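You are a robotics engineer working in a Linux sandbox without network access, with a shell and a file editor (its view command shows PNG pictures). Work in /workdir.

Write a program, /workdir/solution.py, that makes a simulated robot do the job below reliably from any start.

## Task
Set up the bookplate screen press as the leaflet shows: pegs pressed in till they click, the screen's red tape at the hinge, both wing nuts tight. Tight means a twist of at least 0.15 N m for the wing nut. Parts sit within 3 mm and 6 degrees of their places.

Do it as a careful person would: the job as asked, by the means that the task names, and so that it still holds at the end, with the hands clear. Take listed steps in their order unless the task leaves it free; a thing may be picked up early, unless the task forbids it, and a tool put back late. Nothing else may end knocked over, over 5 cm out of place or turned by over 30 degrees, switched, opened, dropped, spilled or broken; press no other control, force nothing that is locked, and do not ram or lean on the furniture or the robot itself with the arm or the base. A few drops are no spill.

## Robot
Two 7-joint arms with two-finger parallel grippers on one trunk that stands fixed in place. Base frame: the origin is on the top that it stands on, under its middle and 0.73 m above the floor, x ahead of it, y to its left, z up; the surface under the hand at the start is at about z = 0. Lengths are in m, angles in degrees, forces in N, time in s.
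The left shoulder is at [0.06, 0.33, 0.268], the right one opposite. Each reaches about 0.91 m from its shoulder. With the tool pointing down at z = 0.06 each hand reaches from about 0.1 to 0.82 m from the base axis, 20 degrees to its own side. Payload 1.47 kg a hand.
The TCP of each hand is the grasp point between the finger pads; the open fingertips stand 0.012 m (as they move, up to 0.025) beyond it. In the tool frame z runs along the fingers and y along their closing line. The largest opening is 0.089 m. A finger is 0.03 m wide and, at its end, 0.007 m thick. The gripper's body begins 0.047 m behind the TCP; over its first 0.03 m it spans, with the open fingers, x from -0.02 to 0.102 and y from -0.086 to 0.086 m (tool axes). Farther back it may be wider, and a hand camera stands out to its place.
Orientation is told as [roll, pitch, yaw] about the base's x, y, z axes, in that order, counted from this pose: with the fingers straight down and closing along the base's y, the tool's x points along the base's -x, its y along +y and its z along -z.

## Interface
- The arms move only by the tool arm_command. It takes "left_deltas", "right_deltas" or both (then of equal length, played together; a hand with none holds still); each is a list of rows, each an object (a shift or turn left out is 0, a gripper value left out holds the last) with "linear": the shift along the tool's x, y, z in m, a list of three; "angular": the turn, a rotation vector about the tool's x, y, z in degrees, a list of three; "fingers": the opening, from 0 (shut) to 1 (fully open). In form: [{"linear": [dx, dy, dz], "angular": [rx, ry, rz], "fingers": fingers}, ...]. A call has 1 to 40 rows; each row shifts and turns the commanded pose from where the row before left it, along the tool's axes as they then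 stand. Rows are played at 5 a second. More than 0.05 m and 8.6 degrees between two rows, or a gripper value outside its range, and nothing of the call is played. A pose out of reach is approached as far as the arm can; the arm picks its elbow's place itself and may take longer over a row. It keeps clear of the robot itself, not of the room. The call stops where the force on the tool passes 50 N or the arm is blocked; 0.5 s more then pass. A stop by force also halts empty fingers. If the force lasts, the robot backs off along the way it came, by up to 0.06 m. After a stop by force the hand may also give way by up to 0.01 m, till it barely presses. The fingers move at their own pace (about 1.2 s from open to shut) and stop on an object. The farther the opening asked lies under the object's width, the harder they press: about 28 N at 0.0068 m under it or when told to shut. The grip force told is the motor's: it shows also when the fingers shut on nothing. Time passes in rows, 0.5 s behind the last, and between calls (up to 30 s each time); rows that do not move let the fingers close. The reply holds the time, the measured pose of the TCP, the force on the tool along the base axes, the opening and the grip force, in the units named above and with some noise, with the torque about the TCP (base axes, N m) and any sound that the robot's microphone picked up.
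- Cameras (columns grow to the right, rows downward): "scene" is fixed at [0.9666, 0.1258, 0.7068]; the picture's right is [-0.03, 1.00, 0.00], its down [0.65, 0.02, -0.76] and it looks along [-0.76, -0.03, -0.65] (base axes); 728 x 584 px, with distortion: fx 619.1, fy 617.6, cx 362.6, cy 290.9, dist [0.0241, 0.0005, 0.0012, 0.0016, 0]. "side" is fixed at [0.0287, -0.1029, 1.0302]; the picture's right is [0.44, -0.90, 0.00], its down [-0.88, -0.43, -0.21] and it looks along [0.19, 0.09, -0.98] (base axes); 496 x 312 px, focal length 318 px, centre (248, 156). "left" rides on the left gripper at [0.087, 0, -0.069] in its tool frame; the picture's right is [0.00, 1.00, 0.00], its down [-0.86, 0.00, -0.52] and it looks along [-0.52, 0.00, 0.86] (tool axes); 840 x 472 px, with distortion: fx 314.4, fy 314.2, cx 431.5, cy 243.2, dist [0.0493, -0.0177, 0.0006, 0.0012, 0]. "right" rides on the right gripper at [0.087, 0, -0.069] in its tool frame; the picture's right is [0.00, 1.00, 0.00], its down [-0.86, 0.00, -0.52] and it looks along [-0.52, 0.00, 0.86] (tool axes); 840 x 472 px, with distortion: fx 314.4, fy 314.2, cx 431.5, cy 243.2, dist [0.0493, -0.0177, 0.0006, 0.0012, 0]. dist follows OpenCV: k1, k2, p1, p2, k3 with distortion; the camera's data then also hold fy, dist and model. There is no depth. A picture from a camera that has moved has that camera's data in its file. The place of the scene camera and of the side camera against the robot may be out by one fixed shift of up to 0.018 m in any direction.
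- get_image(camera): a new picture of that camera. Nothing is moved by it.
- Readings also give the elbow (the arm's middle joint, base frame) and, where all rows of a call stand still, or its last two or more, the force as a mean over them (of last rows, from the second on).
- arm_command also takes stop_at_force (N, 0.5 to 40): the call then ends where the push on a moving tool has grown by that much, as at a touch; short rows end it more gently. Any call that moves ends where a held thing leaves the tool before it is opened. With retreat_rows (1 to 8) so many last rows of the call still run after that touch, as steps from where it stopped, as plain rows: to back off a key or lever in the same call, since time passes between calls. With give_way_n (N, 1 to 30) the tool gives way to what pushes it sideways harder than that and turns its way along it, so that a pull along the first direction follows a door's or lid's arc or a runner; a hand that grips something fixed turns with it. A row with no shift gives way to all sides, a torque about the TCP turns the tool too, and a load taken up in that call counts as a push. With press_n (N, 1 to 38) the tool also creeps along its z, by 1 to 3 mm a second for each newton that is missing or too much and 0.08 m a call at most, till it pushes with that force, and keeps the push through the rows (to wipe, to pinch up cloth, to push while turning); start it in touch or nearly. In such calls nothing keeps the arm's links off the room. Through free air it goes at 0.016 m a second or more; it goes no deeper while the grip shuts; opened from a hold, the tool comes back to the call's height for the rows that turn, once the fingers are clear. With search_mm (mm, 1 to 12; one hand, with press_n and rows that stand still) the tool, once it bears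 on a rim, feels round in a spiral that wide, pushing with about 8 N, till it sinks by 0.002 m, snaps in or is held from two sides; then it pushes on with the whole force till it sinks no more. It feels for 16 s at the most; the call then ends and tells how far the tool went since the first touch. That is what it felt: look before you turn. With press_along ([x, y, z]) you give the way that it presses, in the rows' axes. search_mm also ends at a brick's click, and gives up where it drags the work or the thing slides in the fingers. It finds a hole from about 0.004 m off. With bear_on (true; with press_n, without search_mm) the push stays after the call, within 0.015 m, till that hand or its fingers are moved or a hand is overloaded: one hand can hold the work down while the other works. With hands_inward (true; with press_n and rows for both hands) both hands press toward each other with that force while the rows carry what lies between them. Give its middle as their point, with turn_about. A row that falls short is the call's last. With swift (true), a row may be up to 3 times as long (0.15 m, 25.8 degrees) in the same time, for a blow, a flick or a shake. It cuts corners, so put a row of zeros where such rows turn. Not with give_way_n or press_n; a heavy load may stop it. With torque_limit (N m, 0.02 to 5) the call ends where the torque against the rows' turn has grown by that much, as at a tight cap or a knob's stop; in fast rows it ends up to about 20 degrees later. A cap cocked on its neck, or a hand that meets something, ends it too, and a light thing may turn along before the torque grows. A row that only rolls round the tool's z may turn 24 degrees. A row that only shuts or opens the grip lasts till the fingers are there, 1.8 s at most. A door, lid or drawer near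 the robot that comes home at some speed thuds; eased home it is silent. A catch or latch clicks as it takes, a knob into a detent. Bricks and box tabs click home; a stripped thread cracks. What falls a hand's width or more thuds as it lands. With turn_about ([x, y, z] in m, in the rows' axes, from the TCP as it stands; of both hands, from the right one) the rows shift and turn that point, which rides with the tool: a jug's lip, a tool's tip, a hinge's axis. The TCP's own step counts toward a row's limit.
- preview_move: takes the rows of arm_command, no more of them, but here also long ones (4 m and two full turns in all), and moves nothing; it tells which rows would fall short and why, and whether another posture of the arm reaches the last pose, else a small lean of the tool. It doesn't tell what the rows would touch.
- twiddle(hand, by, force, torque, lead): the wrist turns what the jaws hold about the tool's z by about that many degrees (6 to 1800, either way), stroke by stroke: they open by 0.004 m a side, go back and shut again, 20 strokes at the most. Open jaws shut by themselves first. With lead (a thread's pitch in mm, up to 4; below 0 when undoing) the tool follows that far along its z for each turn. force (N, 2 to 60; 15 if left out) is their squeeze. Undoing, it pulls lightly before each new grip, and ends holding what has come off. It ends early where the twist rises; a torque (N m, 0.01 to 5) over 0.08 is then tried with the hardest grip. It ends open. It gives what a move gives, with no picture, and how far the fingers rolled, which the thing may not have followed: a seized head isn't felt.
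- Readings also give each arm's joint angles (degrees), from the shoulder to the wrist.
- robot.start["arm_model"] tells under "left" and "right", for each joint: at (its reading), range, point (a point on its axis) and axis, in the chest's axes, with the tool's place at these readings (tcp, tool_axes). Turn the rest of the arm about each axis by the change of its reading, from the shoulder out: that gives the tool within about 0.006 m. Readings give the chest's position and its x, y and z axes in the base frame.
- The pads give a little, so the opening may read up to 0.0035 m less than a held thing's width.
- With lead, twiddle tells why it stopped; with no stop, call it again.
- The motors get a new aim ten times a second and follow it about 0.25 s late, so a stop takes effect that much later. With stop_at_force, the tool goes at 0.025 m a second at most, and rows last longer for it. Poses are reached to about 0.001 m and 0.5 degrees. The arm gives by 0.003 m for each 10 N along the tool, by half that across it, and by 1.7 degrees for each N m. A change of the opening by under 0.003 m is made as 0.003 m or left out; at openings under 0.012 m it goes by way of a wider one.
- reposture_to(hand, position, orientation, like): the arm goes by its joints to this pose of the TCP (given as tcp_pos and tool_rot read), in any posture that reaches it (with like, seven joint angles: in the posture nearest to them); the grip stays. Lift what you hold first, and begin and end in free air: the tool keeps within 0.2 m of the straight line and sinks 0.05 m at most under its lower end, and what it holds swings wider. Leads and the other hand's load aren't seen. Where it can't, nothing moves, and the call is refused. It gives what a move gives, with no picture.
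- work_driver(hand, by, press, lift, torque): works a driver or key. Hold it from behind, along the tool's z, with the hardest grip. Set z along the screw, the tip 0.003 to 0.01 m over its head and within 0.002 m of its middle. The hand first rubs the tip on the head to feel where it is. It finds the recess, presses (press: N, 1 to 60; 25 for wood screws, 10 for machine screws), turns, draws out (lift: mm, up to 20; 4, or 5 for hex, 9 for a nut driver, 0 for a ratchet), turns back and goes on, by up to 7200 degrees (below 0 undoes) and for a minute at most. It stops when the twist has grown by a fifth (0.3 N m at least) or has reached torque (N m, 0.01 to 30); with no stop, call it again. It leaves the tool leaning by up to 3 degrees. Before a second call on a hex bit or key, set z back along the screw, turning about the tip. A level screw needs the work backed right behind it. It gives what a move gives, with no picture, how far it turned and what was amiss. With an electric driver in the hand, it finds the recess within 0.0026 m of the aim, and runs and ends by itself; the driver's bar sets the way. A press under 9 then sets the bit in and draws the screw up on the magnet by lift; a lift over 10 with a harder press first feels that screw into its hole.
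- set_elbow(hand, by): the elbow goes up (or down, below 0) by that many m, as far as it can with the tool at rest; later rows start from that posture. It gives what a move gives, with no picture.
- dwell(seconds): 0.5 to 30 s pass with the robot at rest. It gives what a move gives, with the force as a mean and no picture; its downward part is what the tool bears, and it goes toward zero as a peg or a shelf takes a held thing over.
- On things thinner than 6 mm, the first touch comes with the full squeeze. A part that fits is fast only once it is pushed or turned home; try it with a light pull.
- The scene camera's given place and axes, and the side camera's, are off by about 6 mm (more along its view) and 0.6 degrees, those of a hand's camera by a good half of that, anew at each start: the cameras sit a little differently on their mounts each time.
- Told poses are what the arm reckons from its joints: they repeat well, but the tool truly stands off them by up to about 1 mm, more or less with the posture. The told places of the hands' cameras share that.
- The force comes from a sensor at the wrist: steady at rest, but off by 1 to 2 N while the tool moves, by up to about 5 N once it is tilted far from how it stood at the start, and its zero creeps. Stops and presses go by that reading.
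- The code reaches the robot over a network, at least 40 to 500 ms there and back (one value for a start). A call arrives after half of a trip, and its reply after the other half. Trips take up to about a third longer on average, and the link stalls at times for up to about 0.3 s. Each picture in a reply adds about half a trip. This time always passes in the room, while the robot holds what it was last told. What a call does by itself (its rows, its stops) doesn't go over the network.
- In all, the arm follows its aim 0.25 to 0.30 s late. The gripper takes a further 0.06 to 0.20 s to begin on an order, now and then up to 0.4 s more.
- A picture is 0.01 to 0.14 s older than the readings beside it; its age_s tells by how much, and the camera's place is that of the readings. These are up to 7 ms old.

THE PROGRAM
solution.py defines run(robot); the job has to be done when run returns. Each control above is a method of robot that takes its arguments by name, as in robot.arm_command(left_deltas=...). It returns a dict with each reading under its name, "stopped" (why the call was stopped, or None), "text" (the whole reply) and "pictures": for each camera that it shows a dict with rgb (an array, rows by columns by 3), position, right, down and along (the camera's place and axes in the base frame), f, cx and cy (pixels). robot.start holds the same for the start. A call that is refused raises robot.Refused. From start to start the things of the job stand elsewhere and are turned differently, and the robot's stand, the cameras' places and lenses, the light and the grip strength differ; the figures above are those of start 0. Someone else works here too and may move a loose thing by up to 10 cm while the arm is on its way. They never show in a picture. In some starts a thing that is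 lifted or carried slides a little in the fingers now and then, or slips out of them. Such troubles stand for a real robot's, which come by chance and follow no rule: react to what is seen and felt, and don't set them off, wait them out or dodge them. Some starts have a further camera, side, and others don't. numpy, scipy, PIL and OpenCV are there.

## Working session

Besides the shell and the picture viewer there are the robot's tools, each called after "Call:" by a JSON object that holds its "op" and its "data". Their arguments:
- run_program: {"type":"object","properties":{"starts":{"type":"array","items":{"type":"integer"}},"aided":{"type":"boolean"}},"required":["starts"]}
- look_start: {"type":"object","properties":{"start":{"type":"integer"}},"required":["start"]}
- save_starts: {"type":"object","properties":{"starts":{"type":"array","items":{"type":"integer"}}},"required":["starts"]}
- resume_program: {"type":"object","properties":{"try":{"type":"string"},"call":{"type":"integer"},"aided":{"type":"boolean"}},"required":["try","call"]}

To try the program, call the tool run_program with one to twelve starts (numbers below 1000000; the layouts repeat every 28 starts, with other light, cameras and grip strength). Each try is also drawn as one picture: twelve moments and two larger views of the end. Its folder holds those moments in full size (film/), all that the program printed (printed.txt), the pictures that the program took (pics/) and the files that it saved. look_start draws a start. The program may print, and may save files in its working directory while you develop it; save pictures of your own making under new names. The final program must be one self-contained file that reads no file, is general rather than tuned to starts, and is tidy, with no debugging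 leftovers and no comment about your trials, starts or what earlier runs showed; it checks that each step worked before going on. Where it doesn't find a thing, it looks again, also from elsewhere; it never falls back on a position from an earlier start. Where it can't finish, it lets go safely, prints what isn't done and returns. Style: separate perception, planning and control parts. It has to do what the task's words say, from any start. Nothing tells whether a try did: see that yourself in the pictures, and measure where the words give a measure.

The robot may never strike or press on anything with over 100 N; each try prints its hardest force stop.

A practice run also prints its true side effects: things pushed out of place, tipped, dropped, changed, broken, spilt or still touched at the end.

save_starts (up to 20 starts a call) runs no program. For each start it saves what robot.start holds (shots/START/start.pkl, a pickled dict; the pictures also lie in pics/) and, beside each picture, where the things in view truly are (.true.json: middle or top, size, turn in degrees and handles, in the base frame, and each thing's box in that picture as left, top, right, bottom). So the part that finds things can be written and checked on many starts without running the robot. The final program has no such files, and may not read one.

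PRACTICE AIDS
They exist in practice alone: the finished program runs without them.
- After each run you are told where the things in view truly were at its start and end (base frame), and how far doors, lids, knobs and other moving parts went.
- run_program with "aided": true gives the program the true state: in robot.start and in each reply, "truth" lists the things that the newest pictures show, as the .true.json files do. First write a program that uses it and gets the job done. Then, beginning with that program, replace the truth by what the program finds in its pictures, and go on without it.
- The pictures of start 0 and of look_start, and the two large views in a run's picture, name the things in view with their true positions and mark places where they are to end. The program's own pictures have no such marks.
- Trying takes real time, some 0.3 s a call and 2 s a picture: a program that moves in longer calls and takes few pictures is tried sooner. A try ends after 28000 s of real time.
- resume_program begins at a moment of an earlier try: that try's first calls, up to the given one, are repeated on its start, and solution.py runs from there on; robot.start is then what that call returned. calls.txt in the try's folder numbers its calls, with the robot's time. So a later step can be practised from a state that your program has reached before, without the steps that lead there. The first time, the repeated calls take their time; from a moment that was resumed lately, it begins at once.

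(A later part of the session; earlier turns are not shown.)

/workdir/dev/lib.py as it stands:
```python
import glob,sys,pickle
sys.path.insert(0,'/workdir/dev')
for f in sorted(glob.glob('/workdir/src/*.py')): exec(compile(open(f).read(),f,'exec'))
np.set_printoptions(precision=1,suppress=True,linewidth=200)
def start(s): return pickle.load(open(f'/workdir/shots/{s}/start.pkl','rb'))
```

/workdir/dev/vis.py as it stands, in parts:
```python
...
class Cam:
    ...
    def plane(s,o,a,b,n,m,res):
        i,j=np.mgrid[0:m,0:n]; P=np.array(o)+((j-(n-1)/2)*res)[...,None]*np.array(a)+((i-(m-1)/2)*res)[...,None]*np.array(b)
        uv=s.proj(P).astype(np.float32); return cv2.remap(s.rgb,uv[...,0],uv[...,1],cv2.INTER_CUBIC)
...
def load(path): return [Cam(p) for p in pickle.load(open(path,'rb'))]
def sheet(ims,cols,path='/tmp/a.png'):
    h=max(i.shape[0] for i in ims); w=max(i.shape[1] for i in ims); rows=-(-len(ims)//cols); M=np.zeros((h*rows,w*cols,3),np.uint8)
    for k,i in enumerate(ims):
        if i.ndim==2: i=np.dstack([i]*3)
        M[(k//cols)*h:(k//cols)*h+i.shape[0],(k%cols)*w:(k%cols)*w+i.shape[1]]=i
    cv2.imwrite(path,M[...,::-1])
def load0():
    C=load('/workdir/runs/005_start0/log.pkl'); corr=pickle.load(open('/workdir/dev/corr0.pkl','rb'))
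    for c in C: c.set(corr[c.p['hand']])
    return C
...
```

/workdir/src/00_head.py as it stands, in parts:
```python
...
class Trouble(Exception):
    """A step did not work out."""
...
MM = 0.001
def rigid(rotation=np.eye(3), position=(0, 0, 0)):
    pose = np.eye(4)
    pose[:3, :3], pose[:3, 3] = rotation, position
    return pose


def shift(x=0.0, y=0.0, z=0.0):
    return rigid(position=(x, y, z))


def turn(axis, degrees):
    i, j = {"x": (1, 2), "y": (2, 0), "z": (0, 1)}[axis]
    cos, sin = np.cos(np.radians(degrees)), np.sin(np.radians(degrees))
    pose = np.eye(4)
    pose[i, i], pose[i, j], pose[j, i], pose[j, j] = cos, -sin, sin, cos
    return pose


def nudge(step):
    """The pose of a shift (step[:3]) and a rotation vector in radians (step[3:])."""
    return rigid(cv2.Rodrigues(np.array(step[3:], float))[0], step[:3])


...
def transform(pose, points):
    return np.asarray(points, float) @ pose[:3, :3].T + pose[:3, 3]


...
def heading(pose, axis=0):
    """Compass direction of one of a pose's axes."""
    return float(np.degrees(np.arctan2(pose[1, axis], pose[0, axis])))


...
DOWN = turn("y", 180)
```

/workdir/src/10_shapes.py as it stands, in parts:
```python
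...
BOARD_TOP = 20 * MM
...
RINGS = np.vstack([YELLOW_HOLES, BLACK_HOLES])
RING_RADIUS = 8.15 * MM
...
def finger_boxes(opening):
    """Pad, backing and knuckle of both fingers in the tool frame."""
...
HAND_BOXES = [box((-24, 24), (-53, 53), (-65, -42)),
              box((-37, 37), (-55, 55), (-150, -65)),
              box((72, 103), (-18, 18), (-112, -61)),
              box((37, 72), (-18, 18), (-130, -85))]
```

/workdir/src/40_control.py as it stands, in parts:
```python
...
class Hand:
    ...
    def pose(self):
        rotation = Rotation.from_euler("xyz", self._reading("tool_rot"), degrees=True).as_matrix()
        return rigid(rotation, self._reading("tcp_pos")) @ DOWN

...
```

Call:
{"op": "run_program", "data": {"starts": [69,39,44,66,36], "aided": true}}

```text
start 69: the program ran to its end; ended at 301 s after 147 calls; force stops 0; side effects: none; picture: runs/016_start69/film.png
truly, at the start (base frame, m): teal platen middle [0.09, 0.466, 0.006], turned 151.0 degrees; bookplate screen middle [0.346, 0.432, 0.01], turned -79.0 degrees; red clamp jaw middle [0.232, 0.57, 0.005], turned -11.0 degrees; white spacer middle [0.528, -0.147, 0.005], turned 118.0 degrees; red clamp jaw middle [0.295, 0.614, 0.005], turned -156.0 degrees; white spacer middle [0.411, -0.124, 0.005], turned -1.0 degrees; small squeegee middle [0.493, -0.135, 0.01], turned -54.0 degrees; yellow register peg middle [0.273, -0.019, 0.016], turned -98.0 degrees; yellow register peg middle [0.266, -0.062, 0.016], turned -98.0 degrees; yellow register peg middle [0.26, -0.106, 0.016], turned -98.0 degrees; black rest peg middle [0.114, 0.03, 0.008], turned 8.0 degrees; black rest peg middle [0.072, -0.043, 0.008], turned 83.0 degrees; wing nut middle [0.41,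 0.003, 0.007], turned 46.0 degrees; wing nut middle [0.421, -0.066, 0.007], turned -161.0 degrees; hinge bar middle [0.377, 0.18, 0.034], turned to -0.0 degrees (shut 0.0, open 70.0); leaflet middle [0.569, 0.16, 0.133], turned -89.0 degrees
truly, at the end (base frame, m): teal platen middle [0.09, 0.466, 0.006], turned 151.0 degrees; bookplate screen middle [0.346, 0.432, 0.01], turned -79.0 degrees; red clamp jaw middle [0.232, 0.57, 0.005], turned -11.0 degrees; white spacer middle [0.528, -0.147, 0.005], turned 118.0 degrees; red clamp jaw middle [0.295, 0.614, 0.005], turned -156.0 degrees; white spacer middle [0.411, -0.124, 0.005], turned -1.0 degrees; small squeegee middle [0.493, -0.135, 0.01], turned -54.0 degrees; yellow register peg middle [0.273, -0.019, 0.016], turned -98.0 degrees; yellow register peg middle [0.266, -0.062, 0.016], turned -98.0 degrees; yellow register peg middle [0.26, -0.106, 0.016], turned -98.0 degrees; black rest peg middle [0.114, 0.03, 0.008], turned 8.0 degrees; black rest peg middle [0.072, -0.043, 0.008], turned 83.0 degrees; wing nut middle [0.41, 0.003, 0.007], turned 46.0 degrees; wing nut middle [0.421, -0.066, 0.007], turned -161.0 degrees; jaw rest middle [0.207, 0.4, 0.013], turned -90.0 degrees; screen press board middle [0.306, 0.17, 0.02], turned -90.0 degrees
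truly, parts that move: hinge bar turns from 0 (shut) to 70 (open) degrees: -0 at the start, -0 to -0 on the way, -0 at the end

start 39: the program ran to its end; ended at 287 s after 146 calls; force stops 0; side effects: none; picture: runs/016_start39/film.png
truly, at the start (base frame, m): teal platen middle [0.191, 0.398, 0.006], turned -72.0 degrees; bookplate screen middle [0.406, 0.353, 0.01], turned 67.0 degrees; red clamp jaw middle [0.094, 0.206, 0.005], turned -45.0 degrees; white spacer middle [0.485, -0.363, 0.005], turned 100.0 degrees; red clamp jaw middle [0.126, 0.128, 0.005], turned 56.0 degrees; white spacer middle [0.194, -0.094, 0.005], turned 42.0 degrees; small squeegee middle [0.501, -0.088, 0.026], turned 8.0 degrees; yellow register peg middle [0.369, -0.175, 0.016], turned -109.0 degrees; yellow register peg middle [0.354, -0.216, 0.016], turned -109.0 degrees; yellow register peg middle [0.34, -0.258, 0.016], turned -109.0 degrees; black rest peg middle [0.1, -0.156, 0.008], turned 60.0 degrees; black rest peg middle [0.303, -0.222, 0.016], turned -109.0 degrees; wing nut middle [0.477, -0.178, 0.01], turned -91.0 degrees; wing nut middle [0.459, -0.267, 0.007], turned 116.0 degrees; peg rack middle [0.339, -0.236, 0.011], turned -109.0 degrees; hinge bar middle [0.427, 0.03, 0.034], turned to -0.0 degrees (shut 0.0, open 70.0)
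truly, at the end (base frame, m): teal platen middle [0.191, 0.398, 0.006], turned -72.0 degrees; bookplate screen middle [0.406, 0.353, 0.01], turned 67.0 degrees; red clamp jaw middle [0.094, 0.206, 0.005], turned -45.0 degrees; white spacer middle [0.485, -0.363, 0.005], turned 100.0 degrees; red clamp jaw middle [0.126, 0.128, 0.005], turned 56.0 degrees; white spacer middle [0.194, -0.094, 0.005], turned 42.0 degrees; small squeegee middle [0.501, -0.088, 0.026], turned 8.0 degrees; yellow register peg middle [0.369, -0.175, 0.016], turned -109.0 degrees; yellow register peg middle [0.354, -0.216, 0.016], turned -109.0 degrees; yellow register peg middle [0.34, -0.258, 0.016], turned -109.0 degrees; black rest peg middle [0.1, -0.156, 0.008], turned 60.0 degrees; black rest peg middle [0.303, -0.222, 0.016], turned -109.0 degrees; wing nut middle [0.477, -0.178, 0.01], turned -91.0 degrees; wing nut middle [0.459, -0.267, 0.007], turned 116.0 degrees; jaw rest middle [0.257, 0.25, 0.013], turned -90.0 degrees; peg rack middle [0.339, -0.236, 0.011], turned -109.0 degrees
truly, parts that move: hinge bar turns from 0 (shut) to 70 (open) degrees: -0 at the start, -0 to -0 on the way, -0 at the end

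start 44: the program ran to its end; ended at 247 s after 144 calls; force stops 0; side effects: none; picture: runs/016_start44/film.png
truly, at the start (base frame, m): teal platen middle [0.271, 0.549, 0.006], turned -10.0 degrees; bookplate screen middle [0.505, 0.485, 0.01], turned 68.0 degrees; red clamp jaw middle [0.156, 0.219, 0.005], turned -170.0 degrees; white spacer middle [0.474, -0.131, 0.005], turned -150.0 degrees; red clamp jaw middle [0.178, 0.495, 0.005], turned -4.0 degrees; white spacer middle [0.5, 0.131, 0.005], turned -147.0 degrees; small squeegee middle [0.14, 0.105, 0.026], turned 128.0 degrees; yellow register peg middle [0.322, -0.065, 0.016], turned -104.0 degrees; yellow register peg middle [0.312, -0.108, 0.016], turned -104.0 degrees; yellow register peg middle [0.301, -0.15, 0.016], turned -104.0 degrees; black rest peg middle [0.176, -0.076, 0.008], turned 168.0 degrees; black rest peg middle [0.262, -0.118, 0.016], turned -104.0 degrees; wing nut middle [0.481, -0.054, 0.007], turned 34.0 degrees; wing nut middle [0.443, -0.176, 0.01], turned -75.0 degrees; peg rack middle [0.298, -0.129, 0.011], turned -104.0 degrees; hinge bar middle [0.427, 0.13, 0.034], turned to -0.0 degrees (shut 0.0, open 70.0)
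truly, at the end (base frame, m): teal platen middle [0.271, 0.549, 0.006], turned -10.0 degrees; bookplate screen middle [0.505, 0.485, 0.01], turned 68.0 degrees; red clamp jaw middle [0.156, 0.219, 0.005], turned -170.0 degrees; white spacer middle [0.474, -0.131, 0.005], turned -150.0 degrees; red clamp jaw middle [0.178, 0.495, 0.005], turned -4.0 degrees; white spacer middle [0.5, 0.131, 0.005], turned -147.0 degrees; small squeegee middle [0.14, 0.105, 0.026], turned 128.0 degrees; yellow register peg middle [0.322, -0.065, 0.016], turned -104.0 degrees; yellow register peg middle [0.312, -0.108, 0.016], turned -104.0 degrees; yellow register peg middle [0.301, -0.15, 0.016], turned -104.0 degrees; black rest peg middle [0.176, -0.076, 0.008], turned 168.0 degrees; black rest peg middle [0.262, -0.118, 0.016], turned -104.0 degrees; wing nut middle [0.481, -0.054, 0.007], turned 34.0 degrees; wing nut middle [0.443, -0.176, 0.01], turned -75.0 degrees; jaw rest middle [0.257, 0.35, 0.013], turned -90.0 degrees
truly, parts that move: hinge bar turns from 0 (shut) to 70 (open) degrees: -0 at the start, -0 to -0 on the way, -0 at the end

start 66: the program ran to its end; ended at 251 s after 145 calls; force stops 0; side effects: none; picture: runs/016_start66/film.png
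truly, at the start (base frame, m): teal platen middle [0.196, 0.561, 0.006], turned -146.0 degrees; bookplate screen middle [0.367, 0.444, 0.01], turned -89.0 degrees; red clamp jaw middle [0.13, 0.422, 0.005], turned -25.0 degrees; white spacer middle [0.255, -0.192, 0.005], turned 132.0 degrees; red clamp jaw middle [0.15, 0.25, 0.005], turned 165.0 degrees; white spacer middle [0.361, -0.123, 0.005], turned -159.0 degrees; small squeegee middle [0.305, -0.252, 0.026], turned -8.0 degrees; yellow register peg middle [0.281, -0.01, 0.007], turned 76.0 degrees; yellow register peg middle [0.299, -0.066, 0.007], turned 9.0 degrees; yellow register peg middle [0.289, -0.107, 0.007], turned 62.0 degrees; black rest peg middle [0.114, -0.042, 0.016], turned -86.0 degrees; black rest peg middle [0.117, -0.086, 0.016], turned -86.0 degrees; wing nut middle [0.403, -0.02, 0.007], turned 67.0 degrees; wing nut middle [0.466, -0.09, 0.007], turned -98.0 degrees; hinge bar middle [0.377, 0.18, 0.034], turned to -0.0 degrees (shut 0.0, open 70.0); leaflet middle [0.571, 0.201, 0.133], turned -92.0 degrees
truly, at the end (base frame, m): teal platen middle [0.196, 0.561, 0.006], turned -146.0 degrees; bookplate screen middle [0.367, 0.444, 0.01], turned -89.0 degrees; red clamp jaw middle [0.13, 0.422, 0.005], turned -25.0 degrees; white spacer middle [0.255, -0.192, 0.005], turned 132.0 degrees; red clamp jaw middle [0.15, 0.25, 0.005], turned 165.0 degrees; white spacer middle [0.361, -0.123, 0.005], turned -159.0 degrees; small squeegee middle [0.305, -0.252, 0.026], turned -8.0 degrees; yellow register peg middle [0.281, -0.01, 0.007], turned 76.0 degrees; yellow register peg middle [0.299, -0.066, 0.007], turned 9.0 degrees; yellow register peg middle [0.289, -0.107, 0.007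], turned 62.0 degrees; black rest peg middle [0.114, -0.042, 0.016], turned -86.0 degrees; black rest peg middle [0.117, -0.086, 0.016], turned -86.0 degrees; wing nut middle [0.403, -0.02, 0.007], turned 67.0 degrees; wing nut middle [0.466, -0.09, 0.007], turned -98.0 degrees; jaw rest middle [0.207, 0.4, 0.013], turned -90.0 degrees; screen press board middle [0.306, 0.17, 0.02], turned -90.0 degrees
truly, parts that move: hinge bar turns from 0 (shut) to 70 (open) degrees: -0 at the start, -0 to -0 on the way, -0 at the end

start 36: the program ran to its end; ended at 274 s after 143 calls; force stops 0; side effects: none; picture: runs/016_start36/film.png
truly, at the start (base frame, m): teal platen middle [0.279, 0.604, 0.006], turned -22.0 degrees; bookplate screen middle [0.375, 0.398, 0.01], turned -84.0 degrees; red clamp jaw middle [0.101, 0.57, 0.005], turned -38.0 degrees; white spacer middle [0.401, -0.197, 0.005], turned -93.0 degrees; red clamp jaw middle [0.249, 0.325, 0.005], turned 110.0 degrees; white spacer middle [0.458, 0.204, 0.005], turned -78.0 degrees; small squeegee middle [0.081, -0.015, 0.026], turned 11.0 degrees; yellow register peg middle [0.306, -0.006, 0.016], turned -105.0 degrees; yellow register peg middle [0.295, -0.048, 0.016], turned -105.0 degrees; yellow register peg middle [0.19, -0.216, 0.007], turned -164.0 degrees; black rest peg middle [0.256, -0.015, 0.016], turned -105.0 degrees; black rest peg middle [0.15, -0.118, 0.008], turned -81.0 degrees; wing nut middle [0.442, 0.014, 0.007], turned -165.0 degrees; wing nut middle [0.405, -0.068, 0.007], turned -80.0 degrees; hinge bar middle [0.377, 0.18, 0.034], turned to -0.0 degrees (shut 0.0, open 70.0); screen press board middle [0.306, 0.17, 0.02], turned -90.0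 degrees
truly, at the end (base frame, m): teal platen middle [0.279, 0.604, 0.006], turned -22.0 degrees; bookplate screen middle [0.375, 0.398, 0.01], turned -84.0 degrees; red clamp jaw middle [0.101, 0.57, 0.005], turned -38.0 degrees; white spacer middle [0.401, -0.197, 0.005], turned -93.0 degrees; red clamp jaw middle [0.249, 0.325, 0.005], turned 110.0 degrees; white spacer middle [0.458, 0.204, 0.005], turned -78.0 degrees; small squeegee middle [0.081, -0.015, 0.026], turned 11.0 degrees; yellow register peg middle [0.306, -0.006, 0.016], turned -105.0 degrees; yellow register peg middle [0.295, -0.048, 0.016], turned -105.0 degrees; yellow register peg middle [0.19, -0.216, 0.007], turned -164.0 degrees; black rest peg middle [0.256, -0.015, 0.016], turned -105.0 degrees; black rest peg middle [0.15, -0.118, 0.008], turned -81.0 degrees; wing nut middle [0.442, 0.014, 0.007], turned -165.0 degrees; wing nut middle [0.405, -0.068, 0.007], turned -80.0 degrees; jaw rest middle [0.207, 0.4, 0.013], turned -90.0 degrees; screen press board middle [0.306, 0.17, 0.02], turned -90.0 degrees
truly, parts that move: hinge bar turns from 0 (shut) to 70 (open) degrees: -0 at the start, -0 to -0 on the way, -0 at the end
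```

```bash
cd /workdir
python3 - <<'E'
import sys,glob; sys.path.insert(0,'dev')
from vis import *
ims=[]
for d in sorted(glob.glob('runs/009_*')+glob.glob('runs/015_*')+glob.glob('runs/016_*')):
    C=load(d+'/log.pkl')
    for h in('left','right'):
        S=[c for c in C if c.p['tag']=='survey' and c.p['hand']==h]
        if not S: continue
        c=min(S,key=lambda c:abs(abs(c.tp[1])-(.4 if h=='left' else .17)))
        im=cv2.resize(c.rgb[:400,40:800],(475,250),interpolation=cv2.INTER_AREA); cv2.putText(im,d[-2:]+h[0],(5,25),0,.8,(0,255,0),2); ims.append(im)
sheet(ims,4)
E
```

```text
(no output)
```

View /tmp/a.png

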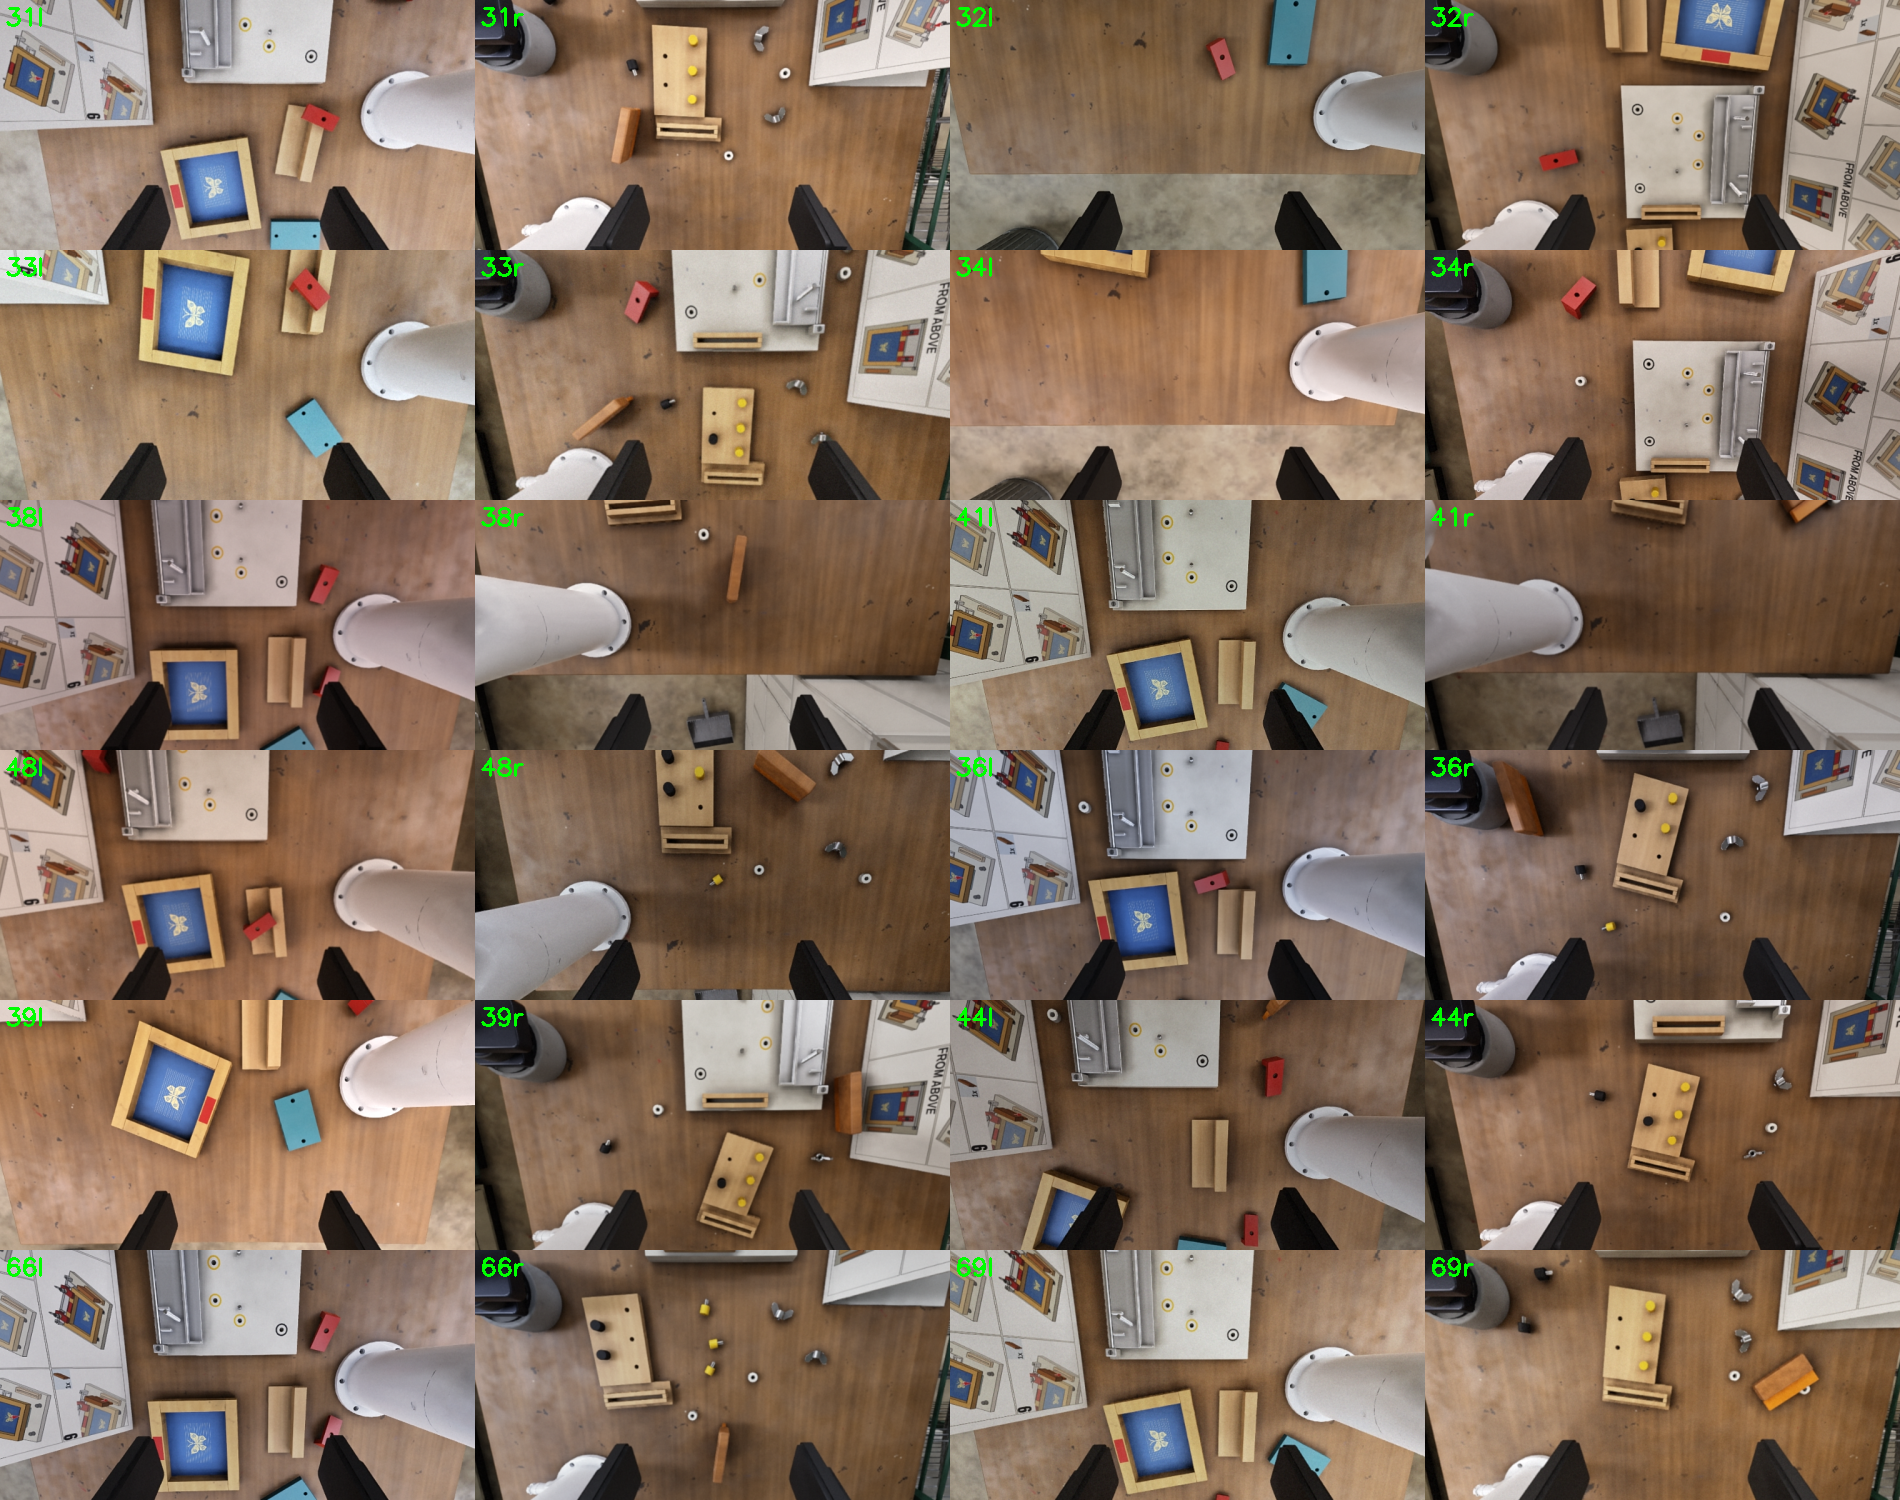

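```bash
cd /workdir
cat > src/20_perception.py <<'E'

# ======================================================================================
# Perception
# ======================================================================================

@dataclass
class Camera:
    """What is known of a hand camera beyond its told data.

    The mount is its offset from its told place (shift and rotation vector); white is the colour
    in which it shows the press board.
    """
    mount: np.ndarray = field(default_factory=lambda: np.zeros(6))
    white: np.ndarray = field(default_factory=lambda: np.full(3, 180.0))


class View:
    """A picture of a hand camera with the geometry to measure in it."""

    def __init__(self, picture, tool, opening, camera):
        self.rgb = picture["rgb"]
        axes = np.array([picture["right"], picture["down"], picture["along"]]).T
        self.told = rigid(Rotation.from_matrix(axes).as_matrix(), picture["position"])
        self.focus = np.array([picture["f"], picture.get("fy", picture["f"])])
        self.middle = np.array([picture["cx"], picture["cy"]])
        self.lens = np.array(picture.get("dist", np.zeros(5)), float)
        self.tool, self.opening, self.camera = tool, opening, camera
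        self.remount(camera.mount)

    def remount(self, mount):
        self.pose = self.told @ nudge(mount)

    @property
    def eye(self):
        return self.pose[:3, 3]

    def project(self, points):
        local = (np.asarray(points) - self.eye) @ self.pose[:3, :3]
        flat = np.clip(local[..., :2] / np.maximum(local[..., 2:], MM), -30, 30)
        x, y = flat[..., 0], flat[..., 1]
        k1, k2, p1, p2, k3 = self.lens
        square = np.minimum(x * x + y * y, 3.0)
        radial = 1 + square * (k1 + square * (k2 + square * k3))
        bent = np.stack([x * radial + 2 * p1 * x * y + p2 * (square + 2 * x * x),
                         y * radial + 2 * p2 * x * y + p1 * (square + 2 * y * y)], -1)
        return bent * self.focus + self.middle

    def rays(self, pixels):
        bent = (np.reshape(pixels, (-1, 1, 2)) - self.middle) / self.focus
        flat = cv2.undistortPoints(bent, np.eye(3), self.lens).reshape(-1, 2)
        return np.c_[flat, np.ones(len(flat))] @ self.pose[:3, :3].T

    def ground(self, pixels, height):
        """Where the lines of sight of some pixels meet a level plane."""
        rays = self.rays(pixels)
        return self.eye + rays * ((height - self.eye[2]) / rays[:, 2:])

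    def sample(self, image, points):
        """Looks up a grid of points in an image of this view; outside it reads zero."""
        pixels = self.project(points).astype(np.float32)
        return cv2.remap(np.asarray(image, np.float32), pixels[..., 0], pixels[..., 1],
                         cv2.INTER_LINEAR)

    def cover(self, solids, grow=0):
        """The mask of the pixels that some convex solids cover."""
        mask = np.zeros(self.rgb.shape[:2], np.uint8)
        for corners in solids:
            if ((corners - self.eye) @ self.pose[:3, 2]).max() > 0.02:
                hull = cv2.convexHull(np.int32(self.project(corners) * 8))
                cv2.fillConvexPoly(mask, hull, 1, shift=3)
        return cv2.dilate(mask, disc(grow)) if grow else mask

    def unhidden(self, grow=6):
        """The mask of the pixels that the own hand leaves free."""
        hand = finger_boxes(self.opening) + HAND_BOXES[:1]
        return 1 - self.cover([transform(self.tool, corners) for corners in hand], grow)


def disc(radius):
    return cv2.getStructuringElement(cv2.MORPH_ELLIPSE, (2 * radius + 1,) * 2)


def level_grid(middle, half, pitch):
    """A level, square grid of points; rows run along x, columns along y."""
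    ticks = np.arange(-round(half / pitch), round(half / pitch) + 1) * pitch
    x, y = np.meshgrid(ticks, ticks, indexing="ij")
    return np.stack([x, y, 0 * x], -1) + middle


def ring_match(view, grid, pitch):
    """How well the surroundings of each grid point look like one of the board's printed rings."""
    radii = np.linalg.norm(level_grid(np.zeros(3), 12 * MM, pitch), axis=2)
    pattern = 1 - np.exp(-((radii - RING_RADIUS) / (1.1 * MM + 0.3 * pitch)) ** 2)
    pattern[radii < 3 * MM] = 0
    patch = cv2.copyMakeBorder(view.sample(view.rgb[..., 2], grid), *[len(radii) // 2] * 4,
                               cv2.BORDER_REPLICATE)
    return cv2.matchTemplate(patch, pattern.astype(np.float32), cv2.TM_CCOEFF_NORMED)


def spot_board(view):
    """The rough pose of the empty board from the pattern of its rings, or None."""
    pitch = 1 * MM
    grid = level_grid(np.r_[view.eye[:2], BOARD_TOP], 0.33, pitch)
    match = ring_match(view, grid, pitch) * (view.sample(view.unhidden(), grid) > 0.99)
    match = np.clip(cv2.dilate(match, disc(2)) - 0.3, 0, 0.35)
    middle, best = RINGS.mean(0) * (1, 1, 0), (0, None)
    for yaw in range(-40, 41, 2):
        steps = np.rint(transform(turn("z", yaw), RINGS - middle)[:, :2] / pitch).astype(int)
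        total = cv2.blur(sum(np.roll(match, -step, (0, 1)) for step in steps), (3, 3))
        if total.max() > best[0]:
            place = grid.reshape(-1, 3)[total.argmax()] * (1, 1, 0)
            best = (total.max(), shift(*place) @ turn("z", yaw) @ shift(*-middle))
    return best[1] if best[0] > 1.1 else None


def measure_ring(view, guess):
    """The pixel of the middle of the ring near a point, or None."""
    pitch = 0.5 * MM
    grid = level_grid(guess, 24 * MM, pitch)
    match = ring_match(view, grid, pitch)
    if match.max() < 0.55:
        return None
    middle = grid.reshape(-1, 3)[match.argmax()].copy()
    angles = np.linspace(0, 2 * np.pi, 48, endpoint=False)
    spokes = np.c_[np.cos(angles), np.sin(angles), 0 * angles]
    radii = RING_RADIUS + np.linspace(-3, 3, 61) * MM
    for _ in range(3):
        profiles = view.sample(view.rgb[..., 2], middle + spokes[:, None] * radii[:, None])
        ink = np.percentile(profiles, 80, axis=1)[:, None] - profiles
        ink = np.maximum(ink - 0.25 * ink.max(1, keepdims=True), 1e-6)
        found = (ink * radii).sum(1) / ink.sum(1)
        design = spokes + (0, 0, 1)
        circle = np.linalg.lstsq(design, found, rcond=None)[0]
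        middle[:2] += circle[:2]
    return view.project(middle) if np.std(design @ circle - found) < 0.3 * MM else None


def calibrate(camera, views, board):
    """Finds a camera's mount and white from several views of the empty board.

    Returns the board's pose as this camera's arm reckons it.
    """
    sightings = [(view, ring, pixel) for view in views for ring in RINGS
                 if (pixel := measure_ring(view, transform(board, ring))) is not None]
    if len(sightings) < 12:
        raise Trouble("the rings on the board are not clear enough to calibrate the camera")
    spreads = np.array([4 * MM] * 3 + [0.01] * 3 + [0.05, 0.05, 1 * MM, 0.1])

    def moved(values):
        return board @ nudge(np.r_[values[6:9], 0, 0, values[9]])

    def misses(values):
        for view in views:
            view.remount(values[:6])
        errors = [view.project(transform(moved(values), ring)) - pixel
                  for view, ring, pixel in sightings]
        return np.r_[np.ravel(errors) / 0.4, values / spreads]

    solution = least_squares(misses, np.zeros(10), x_scale=spreads, loss="soft_l1")
    if np.median(np.abs(misses(solution.x))) > 2:
        raise Trouble("the board moved while the camera was calibrated")
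    camera.mount, board = solution.x[:6], moved(solution.x)
    blank = transform(board, level_grid((-0.16, -0.02, BOARD_TOP), 20 * MM, 2 * MM))
    colours = np.concatenate([view.sample(view.rgb, blank) for view in views])
    camera.white = np.median(colours, axis=(0, 1))
    return board
E
cat >> dev/lib.py <<'E'
DATA=sorted(glob.glob('/workdir/runs/009_*')+glob.glob('/workdir/runs/015_*')+glob.glob('/workdir/runs/016_*'))
def views(d,cams=None):
    cams=cams or {'left':Camera(),'right':Camera()}; out=[]
    for p in pickle.load(open(d+'/log.pkl','rb')):
        h=p['hand']; r=p['read']; p['rgb']=cv2.imdecode(p.pop('png'),1)
        tool=rigid(Rotation.from_euler('xyz',r[h+'_tool_rot'],degrees=True).as_matrix(),r[h+'_tcp_pos'])@DOWN
        v=View(p,tool,r[h+'_grip_width'],cams[h]); v.tag=p['tag']; v.side=h; v.truth=p.get('truth'); v.n=p['n']; out.append(v)
    return out,cams
def pivot(V): return [t['pivot'] for v in V for t in v.truth if t['name']=='hinge bar'][0]
from vis import sheet
E
cat > /tmp/t.py <<'E'
exec(open('dev/lib.py').read())
import time
CAL={}
for d in DATA:
    V,cams=views(d); piv=np.array(pivot(V)); t=time.time()
    sp=[(v.side[0],round(v.eye[1],2),spot_board(v)) for v in V if v.tag=='survey']; t=(time.time()-t)/len(sp)
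    print(d[-2:],piv[:2],f'{t:.2f}s',[(s,y,*((B[:2,3]-piv[:2])*1e3).round().astype(int).tolist(),round(heading(B))) for s,y,B in sp if B is not None])
    B0=[B for s,y,B in sp if B is not None][0]
    for h in cams:
        W=[v for v in V if v.tag=='cal' and v.side==h]
        try: B=calibrate(cams[h],W,B0)
        except Trouble as e: print('   ',h,e); continue
        e=[v.ground(p,B[2,3]+.02)[0]-transform(B,r) for v in W for r in RINGS if (p:=measure_ring(v,transform(B,r))) is not None]
        print('   ',h[0],len(e),'rms',np.round(np.std(e,0)[:2]*1e3,2).tolist(),(B[:3,3]-piv*(1,1,0))*1e3,round(heading(B),2),cams[h].mount[:3]*1e3,np.degrees(cams[h].mount[3:]),cams[h].white, [int(np.median(v.sample(v.rgb[...,1],transform(B,level_grid((-0.16,-0.02,.02),.02,.002))))) for v in W])
        CAL[d,h]=(cams[h].mount,cams[h].white,B)
pickle.dump(CAL,open('dev/cal.pkl','wb'))
E
python3 /tmp/t.py
```

```text
31 [0.4 0.2] 0.09s [('l', np.float64(0.11), 0, -4, 0)]
    l 25 rms [0.08, 0.13] [ 0.2 -0.9 -0.1] -0.32 [-0.3  1.5  1. ] [-0.2 -0.  -0.2] [218.8 217.2 217.8] [211, 232, 216, 222, 204]
    right the rings on the board are not clear enough to calibrate the camera
32 [ 0.5 -0.2] 0.08s [('r', np.float64(-0.11), -4, -2, 0)]
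    l 25 rms [0.07, 0.12] [-0.4 -0.1 -0.2] -0.03 [-1.3 -0.5  3.1] [ 0.  -0.3  0. ] [173.9 174.6 168.1] [172, 167, 175, 186, 173]
    r 25 rms [0.17, 0.18] [-1.2 -0.3  1.2] -0.17 [ 0.  -1.9 -2.7] [0.  0.3 0.1] [181.3 171.7 158.6] [160, 173, 165, 188, 173]
33 [0.5 0. ] 0.07s [('l', np.float64(0.11), 0, -1, 0)]
    l 25 rms [0.13, 0.13] [-0.4  0.1  0.1] -0.18 [-0.2 -0.1  5.6] [0.  0.1 0.1] [197.9 200.7 198. ] [196, 191, 205, 215, 200]
    r 25 rms [0.25, 0.17] [ 0.8  1.1 -0.4] -0.2 [-5.2 -0.   6.5] [-0.1 -0.2  0.1] [211.2 206.7 199.5] [204, 204, 215, 209, 202]
34 [ 0.5 -0.2] 0.08s [('r', np.float64(-0.1), -5, 0, 0)]
    l 25 rms [0.09, 0.17] [ 0.1  0.2 -0.3] -0.08 [-0.9 -2.8  4.5] [-0.  -0.5  0.1] [202.3 188.6 177.9] [188, 184, 174, 202, 192]
    r 25 rms [0.08, 0.1] [-0.1 -0.6 -0. ] -0.4 [ 3.   0.5 -2.9] [0.1 0.2 0. ] [202.5 191.8 182.9] [192, 208, 186, 194, 186]
38 [0.4 0.2] 0.07s [('l', np.float64(0.1), 1, -4, 0), ('l', np.float64(0.29), 0, -7, -2)]
    l 25 rms [0.15, 0.14] [-0.1 -0.2 -0.6] 0.17 [ 0.1  3.5 -2.4] [ 0.1  0.1 -0.2] [188.1 170.2 166. ] [164, 177, 166, 170, 173]
    right the rings on the board are not clear enough to calibrate the camera
41 [0.4 0.2] 0.07s [('l', np.float64(0.1), 0, 1, 0), ('l', np.float64(0.29), 1, 4, 0)]
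    l 25 rms [0.1, 0.18] [-0.4  0.6  0.1] 0.53 [ 0.2 -1.8 -8.8] [-0.1  0.1 -0.2] [206.4 205.6 192.7] [197, 215, 196, 209, 207]
    right the rings on the board are not clear enough to calibrate the camera
48 [0.5 0.1] 0.07s [('l', np.float64(0.1), -2, 5, 0)]
    l 25 rms [0.08, 0.1] [-0.2  0.5 -0.4] 0.26 [ 0.9 -4.5 -2. ] [ 0.  -0.2 -0. ] [214.2 192.9 177.3] [185, 199, 194, 187, 193]
    right the rings on the board are not clear enough to calibrate the camera
36 [0.4 0.2] 0.07s [('l', np.float64(0.1), 0, 0, 0), ('l', np.float64(0.29), -1, 2, 0)]
    l 25 rms [0.09, 0.13] [-0.4 -0.3 -0.2] -0.08 [-1.2 -1.  -4.6] [0.  0.1 0. ] [174.1 177.6 186.1] [162, 187, 177, 189, 156]
    r 25 rms [0.08, 0.1] [-0.2 -0.2 -0.3] -0.13 [0.3 1.3 0.2] [0.  0.1 0.1] [180.8 178.7 181.1] [175, 176, 182, 215, 168]
39 [0.5 0. ] 0.09s [('l', np.float64(0.1), -2, 3, 0)]
    l 25 rms [0.11, 0.12] [0.  0.3 0.3] 0.22 [-1.7 -2.1 -6.7] [-0.2 -0.1  0. ] [214.4 200.8 191.1] [195, 197, 208, 208, 188]
    r 25 rms [0.09, 0.11] [-0.3  0.7  0. ] 0.14 [ 1.2 -1.3 -5.7] [-0.1 -0.1  0.1] [188.  185.  178.3] [195, 180, 183, 186, 183]
44 [0.5 0.1] 0.08s [('l', np.float64(0.1), -2, -2, 0)]
    l 25 rms [0.08, 0.12] [-0.3  0.4 -0.1] 0.07 [-1.2  1.2 -0.4] [ 0.  -0.  -0.1] [173.2 170.  163.5] [171, 176, 165, 170, 161]
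    r 25 rms [0.07, 0.1] [ 0.4 -0.4  0.2] -0.11 [-3.2  4.1 -1.7] [-0.1  0.3  0.4] [202.1 190.9 178.1] [192, 183, 191, 198, 183]
66 [0.4 0.2] 0.09s [('l', np.float64(0.1), 1, -4, 0), ('l', np.float64(0.29), 2, -6, 0)]
    l 25 rms [0.15, 0.17] [-0.8  0.1  0.2] 0.08 [2.3 3.1 3.8] [0.  0.1 0.2] [191.9 191.4 194.1] [189, 192, 198, 191, 184]
    r 25 rms [0.12, 0.12] [ 0.  -0.1  0.2] 0.02 [ 2.6 -1.5 -1. ] [0.1 0.2 0.3] [200.9 202.1 200.4] [200, 197, 196, 227, 210]
69 [0.4 0.2] 0.09s [('l', np.float64(0.1), 0, 2, 0), ('l', np.float64(0.29), 0, -1, 0)]
    l 25 rms [0.09, 0.12] [0.2 0.  0.2] 0.14 [ 0.3 -1.9  2.2] [ 0.1 -0.  -0.2] [196.  194.4 189.3] [198, 194, 192, 198, 181]
    r 25 rms [0.11, 0.14] [ 0.8 -0.8  0.1] -0.15 [0.8 2.  7.1] [0.2 0.  0.2] [217.3 213.8 205.1] [194, 204, 227, 229, 213]
```

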